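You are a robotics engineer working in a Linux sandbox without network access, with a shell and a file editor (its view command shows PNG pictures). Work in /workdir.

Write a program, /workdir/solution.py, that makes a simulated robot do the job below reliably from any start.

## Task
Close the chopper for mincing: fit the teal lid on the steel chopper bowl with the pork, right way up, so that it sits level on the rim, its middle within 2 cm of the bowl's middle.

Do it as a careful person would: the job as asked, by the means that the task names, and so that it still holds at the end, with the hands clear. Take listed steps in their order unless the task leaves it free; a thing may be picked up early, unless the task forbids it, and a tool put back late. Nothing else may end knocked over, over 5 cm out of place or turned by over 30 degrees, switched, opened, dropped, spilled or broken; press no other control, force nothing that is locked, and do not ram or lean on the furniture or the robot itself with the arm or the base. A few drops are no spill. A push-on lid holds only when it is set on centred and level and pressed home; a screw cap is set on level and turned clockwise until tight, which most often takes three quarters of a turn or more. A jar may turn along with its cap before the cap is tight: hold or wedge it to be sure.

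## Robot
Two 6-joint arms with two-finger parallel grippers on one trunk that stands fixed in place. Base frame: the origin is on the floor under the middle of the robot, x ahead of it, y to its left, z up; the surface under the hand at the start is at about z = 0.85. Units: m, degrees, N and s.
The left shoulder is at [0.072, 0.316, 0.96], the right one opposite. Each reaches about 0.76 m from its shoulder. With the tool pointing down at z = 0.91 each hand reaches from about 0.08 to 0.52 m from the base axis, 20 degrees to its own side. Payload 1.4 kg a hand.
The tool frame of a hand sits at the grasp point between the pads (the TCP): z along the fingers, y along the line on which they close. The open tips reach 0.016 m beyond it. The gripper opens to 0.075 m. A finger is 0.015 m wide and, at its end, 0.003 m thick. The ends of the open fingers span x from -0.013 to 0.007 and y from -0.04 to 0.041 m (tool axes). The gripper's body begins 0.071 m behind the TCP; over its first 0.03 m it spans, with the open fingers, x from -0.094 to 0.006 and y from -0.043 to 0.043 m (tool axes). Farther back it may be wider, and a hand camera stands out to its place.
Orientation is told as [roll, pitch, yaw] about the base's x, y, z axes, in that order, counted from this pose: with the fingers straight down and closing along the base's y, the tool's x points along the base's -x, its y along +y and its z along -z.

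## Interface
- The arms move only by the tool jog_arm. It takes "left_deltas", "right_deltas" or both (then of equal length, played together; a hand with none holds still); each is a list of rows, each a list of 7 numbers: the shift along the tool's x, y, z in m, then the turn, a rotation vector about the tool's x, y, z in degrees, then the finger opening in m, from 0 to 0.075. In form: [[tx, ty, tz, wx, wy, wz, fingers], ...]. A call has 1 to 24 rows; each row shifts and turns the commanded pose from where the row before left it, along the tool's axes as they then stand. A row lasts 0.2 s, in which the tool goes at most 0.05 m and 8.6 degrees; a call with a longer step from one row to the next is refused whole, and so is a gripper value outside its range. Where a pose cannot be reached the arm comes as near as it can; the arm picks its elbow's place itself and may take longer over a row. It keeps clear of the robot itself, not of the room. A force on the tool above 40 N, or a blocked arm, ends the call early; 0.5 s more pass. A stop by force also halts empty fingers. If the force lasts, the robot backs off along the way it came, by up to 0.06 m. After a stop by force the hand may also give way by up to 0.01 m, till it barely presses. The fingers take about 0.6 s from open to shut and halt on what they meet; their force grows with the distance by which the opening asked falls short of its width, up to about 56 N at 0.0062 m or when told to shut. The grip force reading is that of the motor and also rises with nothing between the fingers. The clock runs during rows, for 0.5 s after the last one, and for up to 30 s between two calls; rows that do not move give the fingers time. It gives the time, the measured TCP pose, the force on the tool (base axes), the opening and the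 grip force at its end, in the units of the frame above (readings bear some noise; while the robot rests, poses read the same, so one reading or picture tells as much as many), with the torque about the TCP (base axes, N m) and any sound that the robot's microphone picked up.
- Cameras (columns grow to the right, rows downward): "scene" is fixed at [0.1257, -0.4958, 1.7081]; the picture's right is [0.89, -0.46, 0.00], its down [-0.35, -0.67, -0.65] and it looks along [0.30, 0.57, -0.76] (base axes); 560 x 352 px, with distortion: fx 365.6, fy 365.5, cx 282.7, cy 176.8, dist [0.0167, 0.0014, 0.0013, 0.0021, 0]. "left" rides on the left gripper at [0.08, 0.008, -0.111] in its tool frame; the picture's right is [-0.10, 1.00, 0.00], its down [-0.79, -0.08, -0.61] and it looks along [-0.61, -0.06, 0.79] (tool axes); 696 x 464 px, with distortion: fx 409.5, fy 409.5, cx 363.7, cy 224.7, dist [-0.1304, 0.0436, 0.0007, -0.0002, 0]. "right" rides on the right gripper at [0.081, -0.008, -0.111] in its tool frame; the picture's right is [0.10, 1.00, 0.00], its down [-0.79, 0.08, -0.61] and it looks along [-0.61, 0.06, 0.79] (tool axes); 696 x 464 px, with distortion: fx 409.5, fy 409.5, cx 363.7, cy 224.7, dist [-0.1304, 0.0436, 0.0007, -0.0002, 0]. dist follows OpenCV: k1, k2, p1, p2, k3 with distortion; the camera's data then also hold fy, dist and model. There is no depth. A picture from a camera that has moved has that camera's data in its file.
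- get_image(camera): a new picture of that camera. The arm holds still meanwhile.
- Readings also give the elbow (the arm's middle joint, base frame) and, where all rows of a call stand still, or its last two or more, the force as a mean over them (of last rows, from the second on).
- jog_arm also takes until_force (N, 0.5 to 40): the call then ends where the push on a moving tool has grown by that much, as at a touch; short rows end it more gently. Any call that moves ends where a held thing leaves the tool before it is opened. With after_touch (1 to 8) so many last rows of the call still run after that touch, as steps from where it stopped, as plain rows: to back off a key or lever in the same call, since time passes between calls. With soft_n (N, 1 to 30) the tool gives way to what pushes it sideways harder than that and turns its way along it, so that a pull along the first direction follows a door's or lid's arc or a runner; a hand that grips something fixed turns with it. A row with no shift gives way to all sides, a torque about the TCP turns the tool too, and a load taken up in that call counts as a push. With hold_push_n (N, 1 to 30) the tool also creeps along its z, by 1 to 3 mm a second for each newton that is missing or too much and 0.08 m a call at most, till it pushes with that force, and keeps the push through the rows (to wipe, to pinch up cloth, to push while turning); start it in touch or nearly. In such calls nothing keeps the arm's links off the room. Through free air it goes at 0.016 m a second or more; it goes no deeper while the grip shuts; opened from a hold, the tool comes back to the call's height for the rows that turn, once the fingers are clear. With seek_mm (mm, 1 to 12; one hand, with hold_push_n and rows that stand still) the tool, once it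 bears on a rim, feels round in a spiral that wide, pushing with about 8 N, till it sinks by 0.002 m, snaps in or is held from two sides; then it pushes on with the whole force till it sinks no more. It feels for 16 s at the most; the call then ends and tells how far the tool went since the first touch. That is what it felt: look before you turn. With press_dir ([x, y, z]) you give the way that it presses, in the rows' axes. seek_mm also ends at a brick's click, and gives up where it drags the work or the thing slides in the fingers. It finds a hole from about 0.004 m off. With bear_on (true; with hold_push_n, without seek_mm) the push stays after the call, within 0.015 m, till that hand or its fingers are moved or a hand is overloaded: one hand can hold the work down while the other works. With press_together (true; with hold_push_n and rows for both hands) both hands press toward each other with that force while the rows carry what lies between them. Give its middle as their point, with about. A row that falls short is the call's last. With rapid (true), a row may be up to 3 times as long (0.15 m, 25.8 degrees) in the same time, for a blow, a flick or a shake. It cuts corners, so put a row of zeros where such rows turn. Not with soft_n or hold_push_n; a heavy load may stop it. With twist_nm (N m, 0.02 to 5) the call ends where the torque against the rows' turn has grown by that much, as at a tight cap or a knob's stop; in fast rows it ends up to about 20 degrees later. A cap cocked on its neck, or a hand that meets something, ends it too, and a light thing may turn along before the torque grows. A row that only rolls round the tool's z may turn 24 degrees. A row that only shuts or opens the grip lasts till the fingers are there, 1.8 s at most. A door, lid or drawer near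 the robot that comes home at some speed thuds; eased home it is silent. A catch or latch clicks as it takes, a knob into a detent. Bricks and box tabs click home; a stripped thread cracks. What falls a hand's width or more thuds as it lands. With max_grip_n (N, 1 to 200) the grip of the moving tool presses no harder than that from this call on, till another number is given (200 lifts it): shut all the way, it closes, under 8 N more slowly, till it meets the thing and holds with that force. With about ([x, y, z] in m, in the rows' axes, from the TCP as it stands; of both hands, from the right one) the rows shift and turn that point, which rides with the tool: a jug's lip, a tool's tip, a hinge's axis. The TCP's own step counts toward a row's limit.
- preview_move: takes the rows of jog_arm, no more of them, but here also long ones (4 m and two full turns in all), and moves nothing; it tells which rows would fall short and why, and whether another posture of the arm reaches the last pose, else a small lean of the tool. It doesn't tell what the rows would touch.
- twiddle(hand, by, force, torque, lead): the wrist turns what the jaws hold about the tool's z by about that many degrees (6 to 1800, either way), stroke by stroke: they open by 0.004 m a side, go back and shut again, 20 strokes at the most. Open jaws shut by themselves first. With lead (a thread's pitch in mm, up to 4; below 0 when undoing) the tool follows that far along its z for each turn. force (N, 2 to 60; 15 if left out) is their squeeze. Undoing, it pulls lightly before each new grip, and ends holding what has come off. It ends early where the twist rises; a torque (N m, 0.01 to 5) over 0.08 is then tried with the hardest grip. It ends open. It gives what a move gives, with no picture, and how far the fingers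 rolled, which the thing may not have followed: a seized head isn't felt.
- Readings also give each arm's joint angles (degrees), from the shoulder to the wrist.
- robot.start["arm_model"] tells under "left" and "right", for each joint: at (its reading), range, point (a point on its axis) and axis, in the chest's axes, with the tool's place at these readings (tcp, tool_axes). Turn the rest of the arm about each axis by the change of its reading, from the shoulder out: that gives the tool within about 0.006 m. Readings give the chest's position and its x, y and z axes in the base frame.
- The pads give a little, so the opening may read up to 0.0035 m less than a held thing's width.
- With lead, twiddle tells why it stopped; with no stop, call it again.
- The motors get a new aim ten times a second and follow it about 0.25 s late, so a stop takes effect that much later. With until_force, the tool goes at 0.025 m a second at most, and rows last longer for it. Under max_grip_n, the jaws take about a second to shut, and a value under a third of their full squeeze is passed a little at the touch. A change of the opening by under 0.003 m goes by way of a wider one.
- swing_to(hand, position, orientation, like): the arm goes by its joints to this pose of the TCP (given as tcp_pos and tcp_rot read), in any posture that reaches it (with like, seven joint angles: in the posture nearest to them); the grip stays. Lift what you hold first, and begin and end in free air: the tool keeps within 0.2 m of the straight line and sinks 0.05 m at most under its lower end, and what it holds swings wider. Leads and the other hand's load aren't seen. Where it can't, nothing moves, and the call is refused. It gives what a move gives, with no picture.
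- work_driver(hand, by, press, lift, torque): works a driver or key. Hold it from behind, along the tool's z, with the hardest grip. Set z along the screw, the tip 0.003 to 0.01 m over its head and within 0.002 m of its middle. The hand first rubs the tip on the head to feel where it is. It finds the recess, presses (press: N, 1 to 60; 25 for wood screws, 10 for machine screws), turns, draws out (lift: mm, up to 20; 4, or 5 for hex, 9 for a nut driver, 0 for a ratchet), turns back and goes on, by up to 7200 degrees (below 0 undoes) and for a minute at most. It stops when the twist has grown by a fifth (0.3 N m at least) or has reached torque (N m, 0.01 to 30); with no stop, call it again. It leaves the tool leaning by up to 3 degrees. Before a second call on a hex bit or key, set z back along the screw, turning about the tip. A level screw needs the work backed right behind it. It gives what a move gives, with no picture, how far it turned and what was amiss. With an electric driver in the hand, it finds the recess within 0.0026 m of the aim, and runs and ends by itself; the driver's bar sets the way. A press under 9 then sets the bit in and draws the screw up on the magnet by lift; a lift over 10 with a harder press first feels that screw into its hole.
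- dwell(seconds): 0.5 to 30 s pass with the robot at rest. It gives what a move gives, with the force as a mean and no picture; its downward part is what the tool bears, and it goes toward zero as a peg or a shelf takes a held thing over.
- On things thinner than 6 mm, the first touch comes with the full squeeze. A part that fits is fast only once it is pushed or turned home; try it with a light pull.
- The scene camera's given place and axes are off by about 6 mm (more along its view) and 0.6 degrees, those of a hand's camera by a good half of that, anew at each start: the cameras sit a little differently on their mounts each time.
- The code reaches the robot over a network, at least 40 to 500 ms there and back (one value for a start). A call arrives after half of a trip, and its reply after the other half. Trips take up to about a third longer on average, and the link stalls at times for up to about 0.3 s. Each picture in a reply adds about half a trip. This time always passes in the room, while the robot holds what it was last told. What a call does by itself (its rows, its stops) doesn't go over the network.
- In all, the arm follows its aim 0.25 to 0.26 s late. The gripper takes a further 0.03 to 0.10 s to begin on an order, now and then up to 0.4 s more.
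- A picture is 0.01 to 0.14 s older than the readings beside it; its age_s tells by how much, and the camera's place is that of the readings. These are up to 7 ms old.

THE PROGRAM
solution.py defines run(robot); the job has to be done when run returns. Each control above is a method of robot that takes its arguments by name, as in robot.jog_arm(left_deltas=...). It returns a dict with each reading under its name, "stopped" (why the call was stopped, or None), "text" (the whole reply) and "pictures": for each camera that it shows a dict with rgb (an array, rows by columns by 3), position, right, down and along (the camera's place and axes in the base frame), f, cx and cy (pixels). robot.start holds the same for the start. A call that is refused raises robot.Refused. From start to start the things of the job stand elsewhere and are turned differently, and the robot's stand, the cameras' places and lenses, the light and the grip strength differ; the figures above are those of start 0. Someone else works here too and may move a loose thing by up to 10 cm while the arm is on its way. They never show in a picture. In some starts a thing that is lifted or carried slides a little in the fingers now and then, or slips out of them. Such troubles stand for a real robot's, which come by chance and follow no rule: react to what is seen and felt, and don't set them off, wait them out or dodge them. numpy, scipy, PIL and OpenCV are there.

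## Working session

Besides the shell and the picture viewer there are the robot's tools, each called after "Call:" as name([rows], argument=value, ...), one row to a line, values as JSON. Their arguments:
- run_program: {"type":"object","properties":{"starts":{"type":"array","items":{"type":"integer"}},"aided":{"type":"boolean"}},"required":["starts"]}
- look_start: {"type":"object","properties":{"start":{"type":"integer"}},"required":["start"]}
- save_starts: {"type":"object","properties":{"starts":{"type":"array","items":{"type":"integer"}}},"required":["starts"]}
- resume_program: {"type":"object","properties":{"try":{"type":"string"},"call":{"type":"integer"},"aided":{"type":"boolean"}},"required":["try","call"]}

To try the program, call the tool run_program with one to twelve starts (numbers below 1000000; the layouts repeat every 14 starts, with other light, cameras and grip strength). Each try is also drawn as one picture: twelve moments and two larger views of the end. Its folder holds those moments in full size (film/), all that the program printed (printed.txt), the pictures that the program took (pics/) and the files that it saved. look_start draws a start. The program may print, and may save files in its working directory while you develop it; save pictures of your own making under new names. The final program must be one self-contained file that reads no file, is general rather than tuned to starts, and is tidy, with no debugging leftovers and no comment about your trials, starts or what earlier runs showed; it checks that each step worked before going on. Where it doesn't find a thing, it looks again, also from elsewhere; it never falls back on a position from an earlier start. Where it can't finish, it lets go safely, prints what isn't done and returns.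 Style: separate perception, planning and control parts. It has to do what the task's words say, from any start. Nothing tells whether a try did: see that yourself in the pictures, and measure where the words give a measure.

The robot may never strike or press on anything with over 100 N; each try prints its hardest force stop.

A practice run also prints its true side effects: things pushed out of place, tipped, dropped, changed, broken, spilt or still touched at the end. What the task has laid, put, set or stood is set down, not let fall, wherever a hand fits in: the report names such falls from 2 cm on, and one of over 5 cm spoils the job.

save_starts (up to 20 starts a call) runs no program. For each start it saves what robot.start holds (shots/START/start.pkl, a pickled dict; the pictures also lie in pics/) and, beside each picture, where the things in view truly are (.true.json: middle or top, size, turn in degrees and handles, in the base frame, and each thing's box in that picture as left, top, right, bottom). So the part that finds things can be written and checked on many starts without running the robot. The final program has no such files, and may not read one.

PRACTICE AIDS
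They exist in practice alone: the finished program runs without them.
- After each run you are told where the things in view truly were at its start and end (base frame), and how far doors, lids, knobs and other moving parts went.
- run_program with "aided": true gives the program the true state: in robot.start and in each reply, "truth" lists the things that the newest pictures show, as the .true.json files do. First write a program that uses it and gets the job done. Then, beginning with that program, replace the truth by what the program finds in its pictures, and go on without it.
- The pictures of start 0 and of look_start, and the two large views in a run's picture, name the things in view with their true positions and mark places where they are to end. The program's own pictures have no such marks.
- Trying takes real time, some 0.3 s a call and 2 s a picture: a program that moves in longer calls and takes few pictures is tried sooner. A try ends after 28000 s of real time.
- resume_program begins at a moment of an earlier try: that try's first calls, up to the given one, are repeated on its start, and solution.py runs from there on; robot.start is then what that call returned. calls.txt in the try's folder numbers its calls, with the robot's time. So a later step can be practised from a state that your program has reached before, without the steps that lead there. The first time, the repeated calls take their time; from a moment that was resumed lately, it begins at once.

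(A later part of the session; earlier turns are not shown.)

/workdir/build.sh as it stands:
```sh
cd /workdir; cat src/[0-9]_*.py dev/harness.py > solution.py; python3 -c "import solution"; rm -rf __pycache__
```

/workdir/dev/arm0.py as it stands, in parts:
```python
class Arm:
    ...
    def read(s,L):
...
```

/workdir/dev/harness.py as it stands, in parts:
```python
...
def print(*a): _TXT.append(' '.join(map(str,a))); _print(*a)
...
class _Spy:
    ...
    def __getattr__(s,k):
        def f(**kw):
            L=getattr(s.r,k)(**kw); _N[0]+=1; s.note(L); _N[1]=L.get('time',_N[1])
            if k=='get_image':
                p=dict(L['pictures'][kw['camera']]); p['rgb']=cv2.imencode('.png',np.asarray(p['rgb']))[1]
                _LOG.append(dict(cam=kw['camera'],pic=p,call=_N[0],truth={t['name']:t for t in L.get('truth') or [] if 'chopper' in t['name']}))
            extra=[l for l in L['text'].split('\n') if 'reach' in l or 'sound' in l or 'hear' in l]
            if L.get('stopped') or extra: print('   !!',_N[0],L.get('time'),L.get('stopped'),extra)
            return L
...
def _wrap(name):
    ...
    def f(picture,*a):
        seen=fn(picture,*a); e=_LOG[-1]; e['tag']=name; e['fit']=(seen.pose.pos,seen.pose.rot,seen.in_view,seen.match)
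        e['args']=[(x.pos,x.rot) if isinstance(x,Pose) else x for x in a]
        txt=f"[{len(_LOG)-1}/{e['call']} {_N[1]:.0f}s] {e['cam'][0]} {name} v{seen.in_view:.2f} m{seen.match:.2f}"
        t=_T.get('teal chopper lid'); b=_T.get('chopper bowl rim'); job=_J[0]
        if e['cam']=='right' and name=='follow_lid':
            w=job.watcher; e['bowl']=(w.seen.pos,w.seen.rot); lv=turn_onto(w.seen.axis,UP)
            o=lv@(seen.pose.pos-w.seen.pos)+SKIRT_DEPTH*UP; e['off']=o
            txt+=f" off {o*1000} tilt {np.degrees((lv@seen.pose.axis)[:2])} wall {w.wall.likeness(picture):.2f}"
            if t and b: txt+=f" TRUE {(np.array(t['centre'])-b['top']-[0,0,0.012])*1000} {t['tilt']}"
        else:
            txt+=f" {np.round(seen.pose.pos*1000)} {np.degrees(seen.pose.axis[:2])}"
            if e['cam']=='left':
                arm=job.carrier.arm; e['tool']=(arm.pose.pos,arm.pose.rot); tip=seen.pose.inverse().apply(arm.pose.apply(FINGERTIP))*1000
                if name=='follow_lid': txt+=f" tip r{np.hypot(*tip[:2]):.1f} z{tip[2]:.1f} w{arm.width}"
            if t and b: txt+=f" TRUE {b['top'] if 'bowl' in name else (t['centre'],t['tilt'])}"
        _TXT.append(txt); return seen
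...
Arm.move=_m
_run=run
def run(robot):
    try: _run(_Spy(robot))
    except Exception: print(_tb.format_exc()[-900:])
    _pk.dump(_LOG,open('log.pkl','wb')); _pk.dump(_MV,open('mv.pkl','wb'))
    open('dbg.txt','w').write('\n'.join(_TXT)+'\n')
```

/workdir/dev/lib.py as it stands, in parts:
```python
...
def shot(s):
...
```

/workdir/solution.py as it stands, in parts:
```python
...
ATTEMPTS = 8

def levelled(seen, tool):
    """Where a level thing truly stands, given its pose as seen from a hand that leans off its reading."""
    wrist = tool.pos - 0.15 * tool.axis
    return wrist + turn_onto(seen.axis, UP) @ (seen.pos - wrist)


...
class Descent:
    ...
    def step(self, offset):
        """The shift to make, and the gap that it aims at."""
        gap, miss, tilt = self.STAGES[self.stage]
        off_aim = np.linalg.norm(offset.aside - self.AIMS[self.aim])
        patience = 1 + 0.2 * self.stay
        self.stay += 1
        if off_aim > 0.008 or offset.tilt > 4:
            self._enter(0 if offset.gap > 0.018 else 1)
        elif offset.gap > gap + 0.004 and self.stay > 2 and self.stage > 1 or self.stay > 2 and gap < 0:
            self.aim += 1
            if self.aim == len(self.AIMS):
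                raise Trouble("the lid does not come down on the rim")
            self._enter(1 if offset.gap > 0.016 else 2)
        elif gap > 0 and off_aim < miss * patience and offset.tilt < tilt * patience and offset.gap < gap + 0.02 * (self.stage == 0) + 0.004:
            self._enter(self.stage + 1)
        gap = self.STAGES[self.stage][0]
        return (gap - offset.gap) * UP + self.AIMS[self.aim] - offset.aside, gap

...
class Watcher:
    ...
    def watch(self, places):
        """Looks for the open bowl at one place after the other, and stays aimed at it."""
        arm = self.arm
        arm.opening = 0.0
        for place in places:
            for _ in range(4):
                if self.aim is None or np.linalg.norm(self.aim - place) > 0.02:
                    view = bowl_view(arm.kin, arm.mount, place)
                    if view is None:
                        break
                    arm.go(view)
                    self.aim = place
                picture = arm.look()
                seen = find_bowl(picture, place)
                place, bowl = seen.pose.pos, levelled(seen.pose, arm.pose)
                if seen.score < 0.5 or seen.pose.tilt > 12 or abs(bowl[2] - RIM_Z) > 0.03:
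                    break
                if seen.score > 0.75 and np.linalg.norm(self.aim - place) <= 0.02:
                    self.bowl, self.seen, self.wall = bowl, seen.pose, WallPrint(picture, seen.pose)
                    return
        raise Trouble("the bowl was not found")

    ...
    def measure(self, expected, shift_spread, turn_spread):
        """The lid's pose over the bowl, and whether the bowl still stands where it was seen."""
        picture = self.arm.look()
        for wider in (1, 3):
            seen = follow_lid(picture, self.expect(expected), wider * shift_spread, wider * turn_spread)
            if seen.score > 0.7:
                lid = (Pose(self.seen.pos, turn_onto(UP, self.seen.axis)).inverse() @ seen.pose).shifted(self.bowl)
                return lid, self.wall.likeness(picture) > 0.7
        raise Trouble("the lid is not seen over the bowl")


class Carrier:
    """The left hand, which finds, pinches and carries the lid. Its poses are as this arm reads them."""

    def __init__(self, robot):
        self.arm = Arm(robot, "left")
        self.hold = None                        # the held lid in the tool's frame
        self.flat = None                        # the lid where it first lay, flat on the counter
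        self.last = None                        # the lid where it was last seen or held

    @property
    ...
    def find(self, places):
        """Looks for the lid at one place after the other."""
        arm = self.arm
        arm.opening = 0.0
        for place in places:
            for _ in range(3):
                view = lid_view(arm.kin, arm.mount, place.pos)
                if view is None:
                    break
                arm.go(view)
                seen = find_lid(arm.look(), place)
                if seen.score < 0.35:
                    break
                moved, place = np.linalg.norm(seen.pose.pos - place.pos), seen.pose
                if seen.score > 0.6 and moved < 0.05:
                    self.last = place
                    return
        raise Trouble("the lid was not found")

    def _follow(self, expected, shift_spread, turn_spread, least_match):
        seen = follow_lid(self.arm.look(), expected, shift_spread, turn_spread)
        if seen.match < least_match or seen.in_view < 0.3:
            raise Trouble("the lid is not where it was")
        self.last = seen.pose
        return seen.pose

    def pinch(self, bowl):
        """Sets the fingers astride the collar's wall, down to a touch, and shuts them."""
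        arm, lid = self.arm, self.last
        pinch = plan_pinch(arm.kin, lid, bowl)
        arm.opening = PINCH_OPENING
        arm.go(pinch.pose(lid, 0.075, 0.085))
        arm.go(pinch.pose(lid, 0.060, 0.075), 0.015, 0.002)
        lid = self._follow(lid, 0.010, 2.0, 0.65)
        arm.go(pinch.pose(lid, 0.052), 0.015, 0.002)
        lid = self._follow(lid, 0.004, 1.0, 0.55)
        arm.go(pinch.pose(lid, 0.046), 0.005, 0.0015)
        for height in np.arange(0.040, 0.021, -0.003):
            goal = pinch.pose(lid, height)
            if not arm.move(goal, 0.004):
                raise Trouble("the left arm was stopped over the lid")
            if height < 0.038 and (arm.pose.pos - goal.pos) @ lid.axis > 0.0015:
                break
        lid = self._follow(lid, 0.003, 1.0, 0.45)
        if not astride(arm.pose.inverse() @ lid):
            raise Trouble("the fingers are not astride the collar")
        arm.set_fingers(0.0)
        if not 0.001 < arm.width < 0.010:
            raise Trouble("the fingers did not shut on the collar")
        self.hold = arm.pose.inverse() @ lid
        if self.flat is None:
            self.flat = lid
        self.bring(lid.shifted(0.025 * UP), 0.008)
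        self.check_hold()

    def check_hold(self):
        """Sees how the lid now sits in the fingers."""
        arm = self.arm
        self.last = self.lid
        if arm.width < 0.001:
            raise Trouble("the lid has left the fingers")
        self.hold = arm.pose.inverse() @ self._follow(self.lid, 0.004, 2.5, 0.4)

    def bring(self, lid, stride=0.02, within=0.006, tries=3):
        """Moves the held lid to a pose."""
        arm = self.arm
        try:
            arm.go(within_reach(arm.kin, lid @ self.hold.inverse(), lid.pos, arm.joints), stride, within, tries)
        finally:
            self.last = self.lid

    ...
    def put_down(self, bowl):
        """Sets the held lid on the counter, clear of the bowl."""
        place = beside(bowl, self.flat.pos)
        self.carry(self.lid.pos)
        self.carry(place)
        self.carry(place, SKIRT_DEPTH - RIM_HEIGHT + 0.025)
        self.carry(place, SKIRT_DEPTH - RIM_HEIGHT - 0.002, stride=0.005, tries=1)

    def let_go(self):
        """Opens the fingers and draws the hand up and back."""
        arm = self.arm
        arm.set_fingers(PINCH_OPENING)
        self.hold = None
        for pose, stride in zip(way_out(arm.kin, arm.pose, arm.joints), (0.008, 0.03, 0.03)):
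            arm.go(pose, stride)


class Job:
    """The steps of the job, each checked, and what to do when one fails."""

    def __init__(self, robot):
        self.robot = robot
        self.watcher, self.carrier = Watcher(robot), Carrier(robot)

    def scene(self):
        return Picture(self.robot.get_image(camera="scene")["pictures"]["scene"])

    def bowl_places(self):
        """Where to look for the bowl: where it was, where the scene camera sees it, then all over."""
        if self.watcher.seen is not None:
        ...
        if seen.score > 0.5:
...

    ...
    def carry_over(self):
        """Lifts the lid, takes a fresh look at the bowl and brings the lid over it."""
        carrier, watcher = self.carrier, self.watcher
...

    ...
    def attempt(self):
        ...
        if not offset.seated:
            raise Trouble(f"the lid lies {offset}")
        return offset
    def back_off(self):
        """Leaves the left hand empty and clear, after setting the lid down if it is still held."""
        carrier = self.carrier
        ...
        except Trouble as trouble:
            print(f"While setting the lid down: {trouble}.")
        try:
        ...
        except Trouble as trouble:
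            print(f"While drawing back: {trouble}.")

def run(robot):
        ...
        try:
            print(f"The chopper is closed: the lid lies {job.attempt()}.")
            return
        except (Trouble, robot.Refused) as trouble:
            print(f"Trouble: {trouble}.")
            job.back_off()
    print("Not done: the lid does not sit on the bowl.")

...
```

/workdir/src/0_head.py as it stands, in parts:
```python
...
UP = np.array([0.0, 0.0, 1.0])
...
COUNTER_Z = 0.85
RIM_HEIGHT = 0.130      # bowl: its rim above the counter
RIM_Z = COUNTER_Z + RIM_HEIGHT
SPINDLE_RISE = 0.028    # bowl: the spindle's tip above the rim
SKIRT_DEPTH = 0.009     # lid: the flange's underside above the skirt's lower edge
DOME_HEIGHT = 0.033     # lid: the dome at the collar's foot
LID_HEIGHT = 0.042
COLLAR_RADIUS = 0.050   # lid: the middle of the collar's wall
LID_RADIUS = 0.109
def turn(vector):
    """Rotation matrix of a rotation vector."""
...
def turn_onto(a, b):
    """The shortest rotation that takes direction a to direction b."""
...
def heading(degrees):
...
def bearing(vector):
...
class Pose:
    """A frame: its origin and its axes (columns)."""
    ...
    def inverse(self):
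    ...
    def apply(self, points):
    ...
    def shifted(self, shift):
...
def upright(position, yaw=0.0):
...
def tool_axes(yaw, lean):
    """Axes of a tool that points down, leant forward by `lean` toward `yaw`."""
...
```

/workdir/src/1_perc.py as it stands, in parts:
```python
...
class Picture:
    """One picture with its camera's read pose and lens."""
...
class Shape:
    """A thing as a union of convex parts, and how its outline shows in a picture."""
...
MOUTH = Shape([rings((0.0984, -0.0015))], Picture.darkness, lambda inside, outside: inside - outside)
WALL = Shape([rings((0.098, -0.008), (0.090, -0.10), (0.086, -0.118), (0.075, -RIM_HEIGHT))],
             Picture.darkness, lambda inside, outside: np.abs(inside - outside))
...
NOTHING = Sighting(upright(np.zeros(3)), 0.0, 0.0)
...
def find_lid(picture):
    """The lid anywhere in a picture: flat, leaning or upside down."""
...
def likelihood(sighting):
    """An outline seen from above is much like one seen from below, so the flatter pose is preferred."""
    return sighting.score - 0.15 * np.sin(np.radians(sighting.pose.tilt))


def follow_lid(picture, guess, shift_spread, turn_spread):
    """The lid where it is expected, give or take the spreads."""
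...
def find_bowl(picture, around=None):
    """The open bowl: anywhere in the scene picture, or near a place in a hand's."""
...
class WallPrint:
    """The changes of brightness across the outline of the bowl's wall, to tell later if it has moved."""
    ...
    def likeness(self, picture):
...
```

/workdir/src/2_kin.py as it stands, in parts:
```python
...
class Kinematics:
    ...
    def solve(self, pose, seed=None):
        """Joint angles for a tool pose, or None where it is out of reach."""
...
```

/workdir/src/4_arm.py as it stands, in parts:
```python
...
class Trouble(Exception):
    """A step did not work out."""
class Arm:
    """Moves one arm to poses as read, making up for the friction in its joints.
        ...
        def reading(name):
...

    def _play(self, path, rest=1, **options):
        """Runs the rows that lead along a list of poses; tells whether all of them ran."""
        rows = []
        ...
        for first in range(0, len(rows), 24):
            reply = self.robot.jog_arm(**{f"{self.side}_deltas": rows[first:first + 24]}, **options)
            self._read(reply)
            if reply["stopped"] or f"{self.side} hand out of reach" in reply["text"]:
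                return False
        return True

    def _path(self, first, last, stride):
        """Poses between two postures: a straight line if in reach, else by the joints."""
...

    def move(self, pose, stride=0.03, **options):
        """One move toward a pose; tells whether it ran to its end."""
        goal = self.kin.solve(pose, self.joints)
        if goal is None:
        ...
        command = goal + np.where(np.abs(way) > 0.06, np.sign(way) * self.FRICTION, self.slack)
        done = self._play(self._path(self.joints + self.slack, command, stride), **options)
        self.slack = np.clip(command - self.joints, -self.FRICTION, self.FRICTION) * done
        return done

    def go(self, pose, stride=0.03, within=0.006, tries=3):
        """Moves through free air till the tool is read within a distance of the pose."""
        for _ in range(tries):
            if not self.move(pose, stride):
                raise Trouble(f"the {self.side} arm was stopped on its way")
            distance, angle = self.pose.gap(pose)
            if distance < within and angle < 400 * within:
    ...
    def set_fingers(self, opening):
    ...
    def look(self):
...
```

```bash
cd /workdir; python3 - <<'E'
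p='/workdir/src/1_perc.py'; s=open(p).read()
s=s.replace('''    """An outline seen from above is much like one seen from below, so the flatter pose is preferred."""
    return sighting.score - 0.15 * np.sin(np.radians(sighting.pose.tilt))''','''    """An outline seen from above is much like one seen from below, so the more upright pose is preferred."""
    return sighting.score - 0.15 * min(sighting.pose.tilt / 60, 1)''')
s=s.replace('''            return sighting
    return sightings[-1]
''','''            across = heading(bearing(sighting.pose.pos - picture.pose.pos) + 90)
            sighting.pose.rot = turn(-MOUTH_SLANT * across) @ sighting.pose.rot
            return sighting
    return NOTHING
''')
s=s.replace('''WALL = Shape(''','''MOUTH_SLANT = 1.35  # the rim is rounded, so the mouth's far edge shows lower than its near edge
WALL = Shape(''')
open(p,'w').write(s)
E
cat > src/3_plan.py <<'E'
FINGERTIP = np.array([0.007, 0.0, 0.016])   # in the tool's frame: the corner that is lowest when it leans
HAND = np.array([[0.08, 0.0, -0.111, 0.023],    # balls (middle, radius) round the camera, the body and the wrist
                 [-0.02, 0.03, -0.09, 0.025], [-0.02, -0.03, -0.09, 0.025],
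                 [-0.07, 0.03, -0.09, 0.025], [-0.07, -0.03, -0.09, 0.025],
                 [0.0, 0.0, -0.15, 0.045], [0.0, 0.0, -0.22, 0.05]])
PINCH_OPENING = 0.024
CARRY_GAP = SKIRT_DEPTH + SPINDLE_RISE + 0.020  # of the carried lid above its seat
TRAVEL_Z = RIM_Z + 0.11                         # of an empty hand, clear of bowl and lid
SWEEP = [np.array([x, y, 0.0]) for y in (0.0, 0.2, -0.15) for x in (0.55, 0.7, 0.42)]


def levelled(seen, tool):
    """Where a level thing truly stands, given its pose as seen from a hand that leans off its reading."""
    wrist = tool.pos - 0.15 * tool.axis
    return wrist + turn_onto(seen.axis, UP) @ (seen.pos - wrist)


def view_pose(kin, mount, target, views):
    """The first tool pose in reach that has the camera see the target as a view asks, or None.

    A view is the line of sight's yaw and descent, its length, and its place in the picture.
    """
    for yaw, descent, distance, sight in views:
        line = heading(yaw) * np.cos(np.radians(descent)) - UP * np.sin(np.radians(descent))
        own = mount.rot @ np.r_[sight, 1.0] / np.linalg.norm(np.r_[sight, 1.0])
        axes = tool_axes(*least_squares(lambda angles: tool_axes(*angles) @ own - line, [yaw, 30.0]).x)
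        pose = Pose(target - distance * line - axes @ mount.pos, axes)
        ahead = (pose.pos - kin.shoulder) @ heading(bearing(target - kin.shoulder))
        if ahead > 0.13 and kin.solve(pose) is not None:
            return pose
    return None


def lid_view(kin, mount, lid):
    yaw, drop = bearing(lid - kin.shoulder), TRAVEL_Z + 0.055 - lid[2]
    return view_pose(kin, mount, lid, [(yaw, descent, max(drop / np.sin(np.radians(descent)), 0.36), (0.0, -0.28))
                                       for descent in (34, 40, 28, 46, 20, 52)])


def bowl_view(kin, mount, bowl):
    yaw = bearing(bowl - kin.shoulder)
    return view_pose(kin, mount, bowl, [(yaw + side, descent, 0.37, (0.33, -0.22))
                                        for descent in (32, 26, 20) for side in (18, 8, 0, 30)])


def outward(kin, place):
    """The heading of fingers that point away from the shoulder and pinch a lid at this place."""
    out = (place - kin.shoulder)[:2]
    return bearing(out) + np.degrees(np.arcsin(COLLAR_RADIUS / np.linalg.norm(out)))


@dataclass
class Pinch:
    """A pinch on the left of the collar's wall, with the fingers leaning along the wall."""
    yaw: float      # the way that the fingers point, seen from above
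    lean: float     # from the lid's axis

    def pose(self, lid, height=DOME_HEIGHT, back=0.0):
        """The tool pose with its fingertips this high on the lid and this far short of the pinch."""
        left = np.cross(lid.axis, heading(self.yaw))
        left /= np.linalg.norm(left)
        ahead = np.cross(left, lid.axis)
        axes = np.c_[ahead, left, lid.axis] @ tool_axes(0, self.lean)
        tip = lid.pos + COLLAR_RADIUS * left + (0.002 - back) * ahead + height * lid.axis
        return Pose(tip - axes @ FINGERTIP, axes)


@dataclass
class Counter:
    """The counter as the left arm reads it, known from the lid that lay flat on it."""
    kin: Kinematics
    flat: Pose

    def at(self, place, height=0.0):
        """A level frame this high above a place."""
        swing = bearing(place - self.kin.shoulder) - bearing(self.flat.pos - self.kin.shoulder)
        return Pose(np.r_[place[:2], self.flat.pos[2] + height], turn_onto(UP, turn([0, 0, swing]) @ self.flat.axis))

    def carried(self, hold, place, height):
        """The held lid, level, this high above a place, with the fingers pointing away from the shoulder."""
        lid = self.at(place, height)
        spin = outward(self.kin, place) - bearing((lid @ hold.inverse()).axis)
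        return lid @ upright(np.zeros(3), spin)

    def reaches(self, hold, bowl):
        """Whether the lid can be set on the bowl with this hold."""
        beyond = bowl + 0.015 * heading(bearing(bowl - self.kin.shoulder))
        return self.kin.solve(self.carried(hold, beyond, RIM_HEIGHT + SPINDLE_RISE) @ hold.inverse()) is not None

    def clears(self, tool, lid, bowl):
        """Whether the hand, at work on the lid, is clear of the counter and the bowl."""
        balls, radii = tool.apply(HAND[:, :3]), HAND[:, 3]
        heights = self.at(lid.pos).inverse().apply(balls)[:, 2] - radii
        off_bowl = np.linalg.norm((balls - bowl)[:, :2], axis=1) - radii > BOWL_RADIUS
        return np.all(heights > np.where(off_bowl, 0.0, RIM_HEIGHT - SKIRT_DEPTH))


def plan_pinch(counter, lid, bowl):
    """A pinch that is clear and in reach, if possible one that leans far enough to reach over the bowl too."""
    kin, makeshift = counter.kin, None
    for side, lean in product((0, -15, 15, -30, 30), (54, 56, 58, 60, 62, 48, 40, 30)):
        pinch = Pinch(outward(kin, lid.pos) + side, lean)
        poses = [pinch.pose(lid), pinch.pose(lid, 0.065), pinch.pose(lid, 0.060, 0.085)]
        if all(counter.clears(pose, lid, bowl) and kin.solve(pose) is not None for pose in poses):
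            if counter.reaches(poses[0].inverse() @ lid, bowl):
                return pinch
            if makeshift is None or lean > makeshift.lean:
                makeshift = pinch
    if makeshift is None:
        raise Trouble("the left hand cannot get at the lid's collar")
    return makeshift


def astride(hold):
    """Whether the open fingers stand on both sides of the collar's wall, given the lid in the tool's frame."""
    tip = hold.inverse().apply(FINGERTIP)
    return abs(np.linalg.norm(tip[:2]) - COLLAR_RADIUS) < 0.010 and 0.015 < tip[2] < LID_HEIGHT - 0.003


def within_reach(kin, tool, about, seed):
    """The tool pose, leant further about a point as far as its reach needs."""
    for extra in np.arange(0, 20, 0.5):
        swing = turn(-extra * heading(bearing(about - kin.shoulder) + 90))
        pose = Pose(about + swing @ (tool.pos - about), swing @ tool.rot)
        if kin.solve(pose, seed) is not None:
            return pose
    raise Trouble(f"{np.round(about, 2)} is out of the left hand's reach")


def beside(bowl, place):
    """The place, pushed away from the bowl as far as a lid there needs to be clear of it."""
    away = (place - bowl) * [1, 1, 0]
    return place + heading(bearing(away)) * max(BOWL_RADIUS + LID_RADIUS + 0.04 - np.linalg.norm(away), 0.0)


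def way_out(kin, tool, seed):
    """Tool poses that lead up along the open fingers' faces, and back toward the shoulder above the bowl."""
    back = -heading(bearing(tool.pos - kin.shoulder))
    rise = UP - tool.rot[:, 1] * tool.rot[2, 1]
    free = tool.pos + 0.035 * rise / np.linalg.norm(rise) + 0.010 * back
    reach = np.linalg.norm((free - kin.shoulder)[:2])
    high = np.r_[(free + back * np.clip(reach - 0.40, 0.0, 0.08))[:2], TRAVEL_Z]
    return [within_reach(kin, Pose(free, tool.rot), free, seed),
            within_reach(kin, Pose(high, tool_axes(bearing(-back), 54)), high, seed),
            Pose(np.r_[kin.shoulder[:2] + [0.28, 0.0], TRAVEL_Z], tool_axes(0, 40))]


@dataclass
class Offset:
    """How the lid stands to its seat on the bowl."""
    lid: Pose
    bowl: np.ndarray

    @property
    def aside(self):
        return (self.lid.pos - self.bowl) * [1, 1, 0]

    @property
    def gap(self):
        return self.lid.pos[2] - self.bowl[2] + SKIRT_DEPTH

    @property
    def seated(self):
        """Whether the skirt is well inside the mouth all round."""
        highest = self.gap + LID_RADIUS * np.sin(np.radians(self.lid.tilt))
        return np.linalg.norm(self.aside) < 0.010 and abs(self.gap) < 0.003 and highest < 0.0045

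    def __str__(self):
        return (f"{1000 * np.linalg.norm(self.aside):.1f} mm off centre, {1000 * self.gap:.1f} mm above its seat"
                f" and tilted by {self.lid.tilt:.1f} degrees")


class Descent:
    """Chooses the lid's next step: down a stage only when it is well enough centred for that stage.

    Where the lid comes to rest short of its seat, it is lifted and aimed a little to one side.
    """
    STAGES = [(0.042, 0.0060, 3.0),     # the gap; the miss and the tilt with which the lid may go on down
              (0.024, 0.0025, 1.5),     # the hole just over the spindle
              (0.013, 0.0015, 1.0),     # the skirt just over the mouth
              (0.004, 0.0060, 3.0),
              (-0.002, 0.0, 0.0)]
    AIMS = [np.zeros(3)] + [0.003 * heading(angle) for angle in (45, 225, 135, 315)]

    def __init__(self):
        self.stage, self.tries, self.aim = 0, 0, 0

    def step(self, offset):
        """The gap to go to and the shift that leads there, or None when every aim has been tried."""
        gap, most_miss, most_tilt = self.STAGES[self.stage]
        miss = np.linalg.norm(offset.aside - self.AIMS[self.aim])
        arrived = self.stage == 0 or offset.gap < gap + 0.004
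        leeway = 1 + 0.25 * self.tries
        self.tries += 1
        if miss > 0.008 or offset.lid.tilt > 5:
            self._enter(0 if offset.gap > 0.018 else 1)
        elif arrived and miss < most_miss * leeway and offset.lid.tilt < most_tilt * leeway:
            self._enter(self.stage + 1)
        elif self.tries > 2 and (gap < 0 or not arrived):
            self.aim += 1
            if self.aim == len(self.AIMS):
                return None
            self._enter(1 if offset.gap > 0.016 else 2)
        gap = self.STAGES[self.stage][0]
        return gap, (gap - offset.gap) * UP + self.AIMS[self.aim] - offset.aside

    def _enter(self, stage):
        self.stage, self.tries = stage, 0


E
cat > src/5_job.py <<'E'
class Watcher:
    """The right hand, held still with its camera on the bowl. Its poses are set level by the bowl's rim."""

    def __init__(self, robot):
        self.arm = Arm(robot, "right")
        self.aim = None     # the place that the camera is aimed at
        self.bowl = None    # the middle of the rim
        self.skew = None    # takes a level pose to that pose as this camera sees it
        self.wall = None

    def watch(self, places):
        """Looks for the open bowl at one place after the other, and stays aimed at it."""
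        arm = self.arm
        arm.opening = 0.0
        for place in places:
            for _ in range(4):
                if self.aim is None or np.linalg.norm(self.aim - place) > 0.02:
                    view = bowl_view(arm.kin, arm.mount, place)
                    if view is None:
                        break
                    arm.go(view)
                    self.aim = place
                picture = arm.look()
                seen = find_bowl(picture, place)
                place, bowl = seen.pose.pos, levelled(seen.pose, arm.pose)
                if seen.score < 0.5 or seen.pose.tilt > 12 or abs(bowl[2] - RIM_Z) > 0.03:
                    break
                if seen.score > 0.75 and np.linalg.norm(self.aim - place) <= 0.02:
                    self.bowl, self.wall = bowl, WallPrint(picture, seen.pose)
                    self.skew = Pose(place, turn_onto(UP, seen.pose.axis)) @ upright(-bowl)
                    return
        raise Trouble("the bowl was not found")

    def measure(self, expected, shift_spread=0.005, turn_spread=2.0):
        """How the lid stands to its seat, and whether the bowl still stands where it was seen."""
        picture = self.arm.look()
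        for wider in (1, 3):
            seen = follow_lid(picture, self.skew @ expected, wider * shift_spread, wider * turn_spread)
            if seen.score > 0.65:
                return Offset(self.skew.inverse() @ seen.pose, self.bowl), self.wall.likeness(picture) > 0.65
        raise Trouble("the lid is not seen over the bowl")


class Carrier:
    """The left hand, which finds, pinches and carries the lid. Its poses are as this arm reads them."""

    def __init__(self, robot):
        self.arm = Arm(robot, "left")
        self.counter = None
        self.hold = None    # the held lid in the tool's frame
        self.lid = None     # where the lid was last seen or held

    @property
    def holding(self):
        return self.hold is not None and self.arm.width > 0.001

    def find(self, places):
        """Looks for the lid at one place after the other."""
        arm = self.arm
        arm.opening = 0.0
        for place in places:
            for _ in range(3):
                view = lid_view(arm.kin, arm.mount, place)
                if view is None:
                    break
                arm.go(view)
                seen = find_lid(arm.look())
                if seen.match < 0.5 or not in_work_area(seen.pose.pos):
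                    break
                moved, place = np.linalg.norm((seen.pose.pos - place)[:2]), seen.pose.pos
                if seen.score > 0.6 and moved < 0.06:
                    self.lid = seen.pose
                    return
        raise Trouble("the lid was not found")

    def _follow(self, shift_spread, turn_spread, least_match):
        seen = follow_lid(self.arm.look(), self.lid, shift_spread, turn_spread)
        if seen.match < least_match or seen.in_view < 0.3:
            raise Trouble("the lid is not where it was")
        self.lid = seen.pose

    def _come_over(self, bowl):
        """Brings the open fingers over the collar's wall, looking afresh on the way."""
        arm = self.arm
        if self.lid.tilt > 90:
            raise Trouble("the lid lies upside down")
        pinch = plan_pinch(self.counter or Counter(arm.kin, self.lid), self.lid, bowl)
        arm.opening = PINCH_OPENING
        arm.go(pinch.pose(self.lid, 0.080, 0.090))
        arm.go(pinch.pose(self.lid, 0.062, 0.075), 0.015, 0.002)
        self._follow(0.010, 2.0, 0.65)
        arm.go(pinch.pose(self.lid, 0.054), 0.015, 0.002)
        self._follow(0.004, 1.0, 0.55)
        arm.go(pinch.pose(self.lid, 0.046), 0.005, 0.0015)
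        return pinch

    def _touch_down(self, pinch):
        """Lowers the fingers astride the wall till the dome holds them back."""
        arm, lags = self.arm, [0.0]
        for height in np.arange(0.039, 0.017, -0.003):
            goal = pinch.pose(self.lid, height)
            arm.go(goal, 0.004, tries=1)
            lags.append((arm.pose.pos - goal.pos) @ self.lid.axis)
            if lags[-2] > 0.001 and lags[-1] > lags[-2] + 0.0015:
                break
        self._follow(0.003, 1.0, 0.45)
        if not astride(arm.pose.inverse() @ self.lid):
            raise Trouble("the fingers are not astride the collar")

    def pick(self, bowl):
        """Pinches the collar's wall and lifts the lid a little."""
        arm = self.arm
        self._touch_down(self._come_over(bowl))
        arm.set_fingers(0.0)
        if not 0.001 < arm.width < 0.010:
            raise Trouble("the fingers did not shut on the collar")
        self.hold = arm.pose.inverse() @ self.lid
        self.counter = self.counter or Counter(arm.kin, self.lid)
        self.bring(self.lid.shifted(0.014 * (UP + self.lid.axis)), 0.008)
        self.check_hold()

    def check_hold(self):
        """Sees how the lid now sits in the fingers."""
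        self._follow(0.004, 2.5, 0.4)
        self.hold = self.arm.pose.inverse() @ self.lid

    def bring(self, lid, stride=0.02, within=0.006, tries=3):
        """Moves the held lid to a pose."""
        arm = self.arm
        try:
            arm.go(within_reach(arm.kin, lid @ self.hold.inverse(), lid.pos, arm.joints), stride, within, tries)
        finally:
            self.lid = arm.pose @ self.hold
        if not self.holding:
            raise Trouble("the lid has left the fingers")

    def carry(self, place, height=RIM_HEIGHT - SKIRT_DEPTH + CARRY_GAP, **options):
        """Brings the lid, level, to a height above a place on the counter."""
        self.bring(self.counter.carried(self.hold, place, height), **options)

    def put_down(self, bowl):
        """Sets the held lid on the counter, clear of the bowl."""
        place = beside(bowl, self.counter.flat.pos)
        self.carry(self.lid.pos)
        self.carry(place)
        self.carry(place, 0.025)
        self.carry(place, -0.003, stride=0.005, tries=1)

    def let_go(self):
        """Opens the fingers and draws the hand up and back."""
        arm = self.arm
        arm.set_fingers(PINCH_OPENING)
        self.hold = None
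        if arm.pose.pos[2] < TRAVEL_Z - 0.03:
            for pose, stride in zip(way_out(arm.kin, arm.pose, arm.joints), (0.008, 0.03, 0.03)):
                arm.go(pose, stride, tries=1)


class Job:
    """The steps of the job, each checked, and what to do when one fails."""

    def __init__(self, robot):
        self.robot = robot
        self.watcher, self.carrier = Watcher(robot), Carrier(robot)

    def scene(self):
        return Picture(self.robot.get_image(camera="scene")["pictures"]["scene"])

    def bowl_places(self):
        """Where to look for the bowl: where it was, where the scene camera sees it, then all over."""
        if self.watcher.bowl is not None:
            yield self.watcher.aim
        seen = find_bowl(self.scene())
        if seen.score > 0.5:
            yield seen.pose.pos
        yield from (place + RIM_Z * UP for place in SWEEP)

    def lid_places(self):
        """Where to look for the lid: where the scene camera sees it, where it was, then all over."""
        seen = find_lid(self.scene())
        if seen.score > 0.5 and in_work_area(seen.pose.pos):
            yield seen.pose.pos
        if self.carrier.lid is not None:
            yield np.r_[self.carrier.lid.pos[:2], COUNTER_Z]
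        yield self.watcher.bowl
        yield from (place + [0.0, 0.3, COUNTER_Z] for place in SWEEP)

    def carry_over(self):
        """Lifts the lid, takes a fresh look at the bowl and brings the lid over it."""
        carrier, watcher = self.carrier, self.watcher
        carrier.carry(carrier.lid.pos)
        if np.linalg.norm(beside(watcher.bowl, carrier.lid.pos) - carrier.lid.pos) > 0.03:
            carrier.carry(beside(watcher.bowl, carrier.counter.flat.pos))
        carrier.check_hold()
        watcher.watch(self.bowl_places())
        carrier.carry(watcher.bowl)
        carrier.check_hold()

    def lower(self):
        """Steers the lid down onto the rim; gives its pose there, or None where it needs a new start."""
        carrier, watcher, descent = self.carrier, self.watcher, Descent()
        expected = upright(watcher.bowl + (CARRY_GAP - SKIRT_DEPTH) * UP, bearing(carrier.lid.rot[:, 0]))
        offset, bowl_stayed = watcher.measure(expected, 0.02, 4.0)
        for _ in range(45):
            if offset.seated:
                return offset.lid
            step = descent.step(offset)
            if step is None or (offset.gap > 0.02 and not bowl_stayed):
                return None
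            gap, shift = step
            before = carrier.lid
            carrier.bring(Pose(before.pos + shift, turn_onto(offset.lid.axis, UP) @ before.rot),
                          0.005, 0.0015, 3 if gap > SKIRT_DEPTH else 1)
            after, lid = carrier.lid, offset.lid
            offset, bowl_stayed = watcher.measure(Pose(lid.pos + after.pos - before.pos,
                                                       after.rot @ before.rot.T @ lid.rot))
        return None

    def attempt(self):
        """Does the job once; gives how the lid lies with the hand clear of it."""
        carrier, watcher = self.carrier, self.watcher
        if watcher.bowl is None:
            for arm in (carrier.arm, watcher.arm):
                arm.go(arm.pose.shifted(max(RIM_Z - arm.pose.pos[2], 0.0) * UP))
            watcher.watch(self.bowl_places())
        carrier.find(self.lid_places())
        carrier.pick(watcher.bowl)
        for _ in range(3):
            self.carry_over()
            lid = self.lower()
            if lid is not None:
                break
        else:
            raise Trouble("the lid does not come down on the rim")
        carrier.let_go()
        offset, _ = watcher.measure(lid)
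        if not offset.seated:
            raise Trouble(f"the lid lies {offset}")
        return offset

    def back_off(self):
        """Leaves the left hand empty and clear, after setting the lid down if it is still held."""
        carrier = self.carrier
        try:
            if carrier.holding:
                carrier.put_down(self.watcher.bowl)
        except (Trouble, self.robot.Refused) as trouble:
            print(f"While setting the lid down: {trouble}.")
        try:
            carrier.let_go()
        except (Trouble, self.robot.Refused) as trouble:
            print(f"While drawing back: {trouble}.")


def run(robot):
    job = Job(robot)
    for _ in range(ATTEMPTS):
        try:
            print(f"The chopper is closed: the lid lies {job.attempt()}.")
            return
        except (Trouble, robot.Refused) as trouble:
            print(f"Trouble: {trouble}.")
            job.back_off()
    print("Not done: the lid does not sit on the bowl.")
E
python3 - <<'E'
p='/workdir/src/0_head.py'; s=open(p).read()
s=s.replace("SPINDLE_RISE = 0.028 ","BOWL_RADIUS = 0.130     # bowl: with its handles\nSPINDLE_RISE = 0.028 ")
open(p,'w').write(s)
p='/workdir/src/3_plan.py'; s=open(p).read()
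s=s.replace('''

def levelled''','''ATTEMPTS = 10


def in_work_area(place):
    return 0.25 < place[0] < 0.9 and -0.25 < place[1] < 0.75 and COUNTER_Z - 0.05 < place[2] < RIM_Z + 0.08


def levelled''',1)
open(p,'w').write(s)
p='/workdir/src/4_arm.py'; s=open(p).read()
s=s.replace('''        """Runs the rows that lead along a list of poses; tells whether all of them ran."""''','''        """Runs the rows that lead along a list of poses."""''')
s=s.replace('''            if reply["stopped"] or f"{self.side} hand out of reach" in reply["text"]:
                return False
        return True
''','''            if reply["stopped"] or f"{self.side} hand out of reach" in reply["text"]:
                self.slack = np.zeros(6)
                raise Trouble(reply["stopped"] or f"the {self.side} arm fell short")
''')
s=s.replace("def _play(self, path, rest=1, **options):","def _play(self, path, rest=1):").replace("rows[first:first + 24]}, **options)","rows[first:first + 24]})")
s=s.replace('''    def move(self, pose, stride=0.03, **options):
        """One move toward a pose; tells whether it ran to its end."""
''','''    def _move(self, pose, stride):
''')
s=s.replace('''        done = self._play(self._path(self.joints + self.slack, command, stride), **options)
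        self.slack = np.clip(command - self.joints, -self.FRICTION, self.FRICTION) * done
        return done
''','''        self._play(self._path(self.joints + self.slack, command, stride))
        self.slack = np.clip(command - self.joints, -self.FRICTION, self.FRICTION)
''')
s=s.replace('''        """Moves through free air till the tool is read within a distance of the pose."""
        for _ in range(tries):
            if not self.move(pose, stride):
                raise Trouble(f"the {self.side} arm was stopped on its way")
''','''        """Moves, by a stride a row, till the tool is read within a distance of the pose."""
        for _ in range(tries):
            self._move(pose, stride)
''')
open(p,'w').write(s)
p='/workdir/dev/harness.py'; s=open(p).read()
a=s.index("_MV=[]"); b=s.index("_run=run")
s=s[:a]+s[b:]
s=s.replace("; _pk.dump(_MV,open('mv.pkl','wb'))","")
s=s.replace("e['bowl']=(w.seen.pos,w.seen.rot); lv=turn_onto(w.seen.axis,UP)","B=w.skew@upright(w.bowl); e['bowl']=(B.pos,B.rot); lv=B.rot.T").replace("w.seen.pos","B.pos")
open(p,'w').write(s)
E
sh build.sh; cd dev; cat > t14.py <<'E'
from lib import *
d,T=shot(0)
class R: start=d
arm=Arm(R,'left'); kin=arm.kin; ra=Arm(R,'right')
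for bx,by in ((0.481,0.031),(0.581,-0.019),(0.581,0.081)):
    bowl=np.array([bx,by,0.98]); C=Counter(kin,upright([bx+.04,by+.31,0.85]))
    cases={'flat':C.flat,'far':C.flat.shifted([0.12,0,0]),'near':C.flat.shifted([-0.1,0,0]),'left':C.flat.shifted([0,0.12,0]),'close':upright([bx-0.04,by+0.2,.85]),'behind':upright([bx+0.14,by+0.16,.85]),'on':upright([bx,by,0.971]),'ontilt':Pose(np.array([bx,by+.03,0.99]),turn([-12,0,0])),'ontilt2':Pose(np.array([bx-.03,by,0.99]),turn([0,-12,0])),'hose':Pose(C.flat.pos+[0,0,.015],turn([0,-8,0]))}
    for az in (60,90,120):
        rot=turn(48*heading(az+90)); cases[f'lean{az}']=Pose(bowl*[1,1,0]+0.148*heading(az)+0.949*UP-0.021*rot[:,2],rot)
    out=[]
    for n,l in cases.items():
        t0=time.time()
        try:
            p=plan_pinch(C,l,bowl); r=C.reaches(p.pose(l).inverse()@l,bowl); txt=f"{p.yaw-outward(kin,l.pos):.0f}/{p.lean}{'' if r else '!'}"
            tool=p.pose(l); way_out(kin,tool,kin.solve(tool))
        except Trouble as e: txt=str(e)[:20]
        out.append(f"{n}:{txt}{'' if lid_view(kin,arm.mount,l.pos) is not None else ' NOVIEW'}")
    print(bowl,'  '.join(out))
print([ (x,y) for x in np.arange(0.38,0.7,0.05).round(2) for y in np.arange(-0.12,0.2,0.05).round(2) if bowl_view(ra.kin,ra.mount,np.array([x,y,.98])) is None])
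E
python3 t14.py
```

```text
[0.48 0.03 0.98] flat:0/54  far:0/54  near:0/54  left:0/54  close:0/54  behind:0/54  on:0/54  ontilt:0/54  ontilt2:0/54  hose:0/54  lean60:0/54  lean90:0/54  lean120:30/40
[ 0.58 -0.02  0.98] flat:0/54  far:0/54  near:0/54  left:0/54  close:0/54  behind:0/54  on:0/54  ontilt:0/54  ontilt2:0/54  hose:0/54  lean60:0/56  lean90:0/54  lean120:15/54
[0.58 0.08 0.98] flat:0/54  far:0/54  near:0/54  left:0/54  close:0/54  behind:0/54  on:0/54  ontilt:0/54  ontilt2:0/54  hose:0/54  lean60:0/60  lean90:0/54  lean120:0/54
[(np.float64(0.68), np.float64(0.18))]
```

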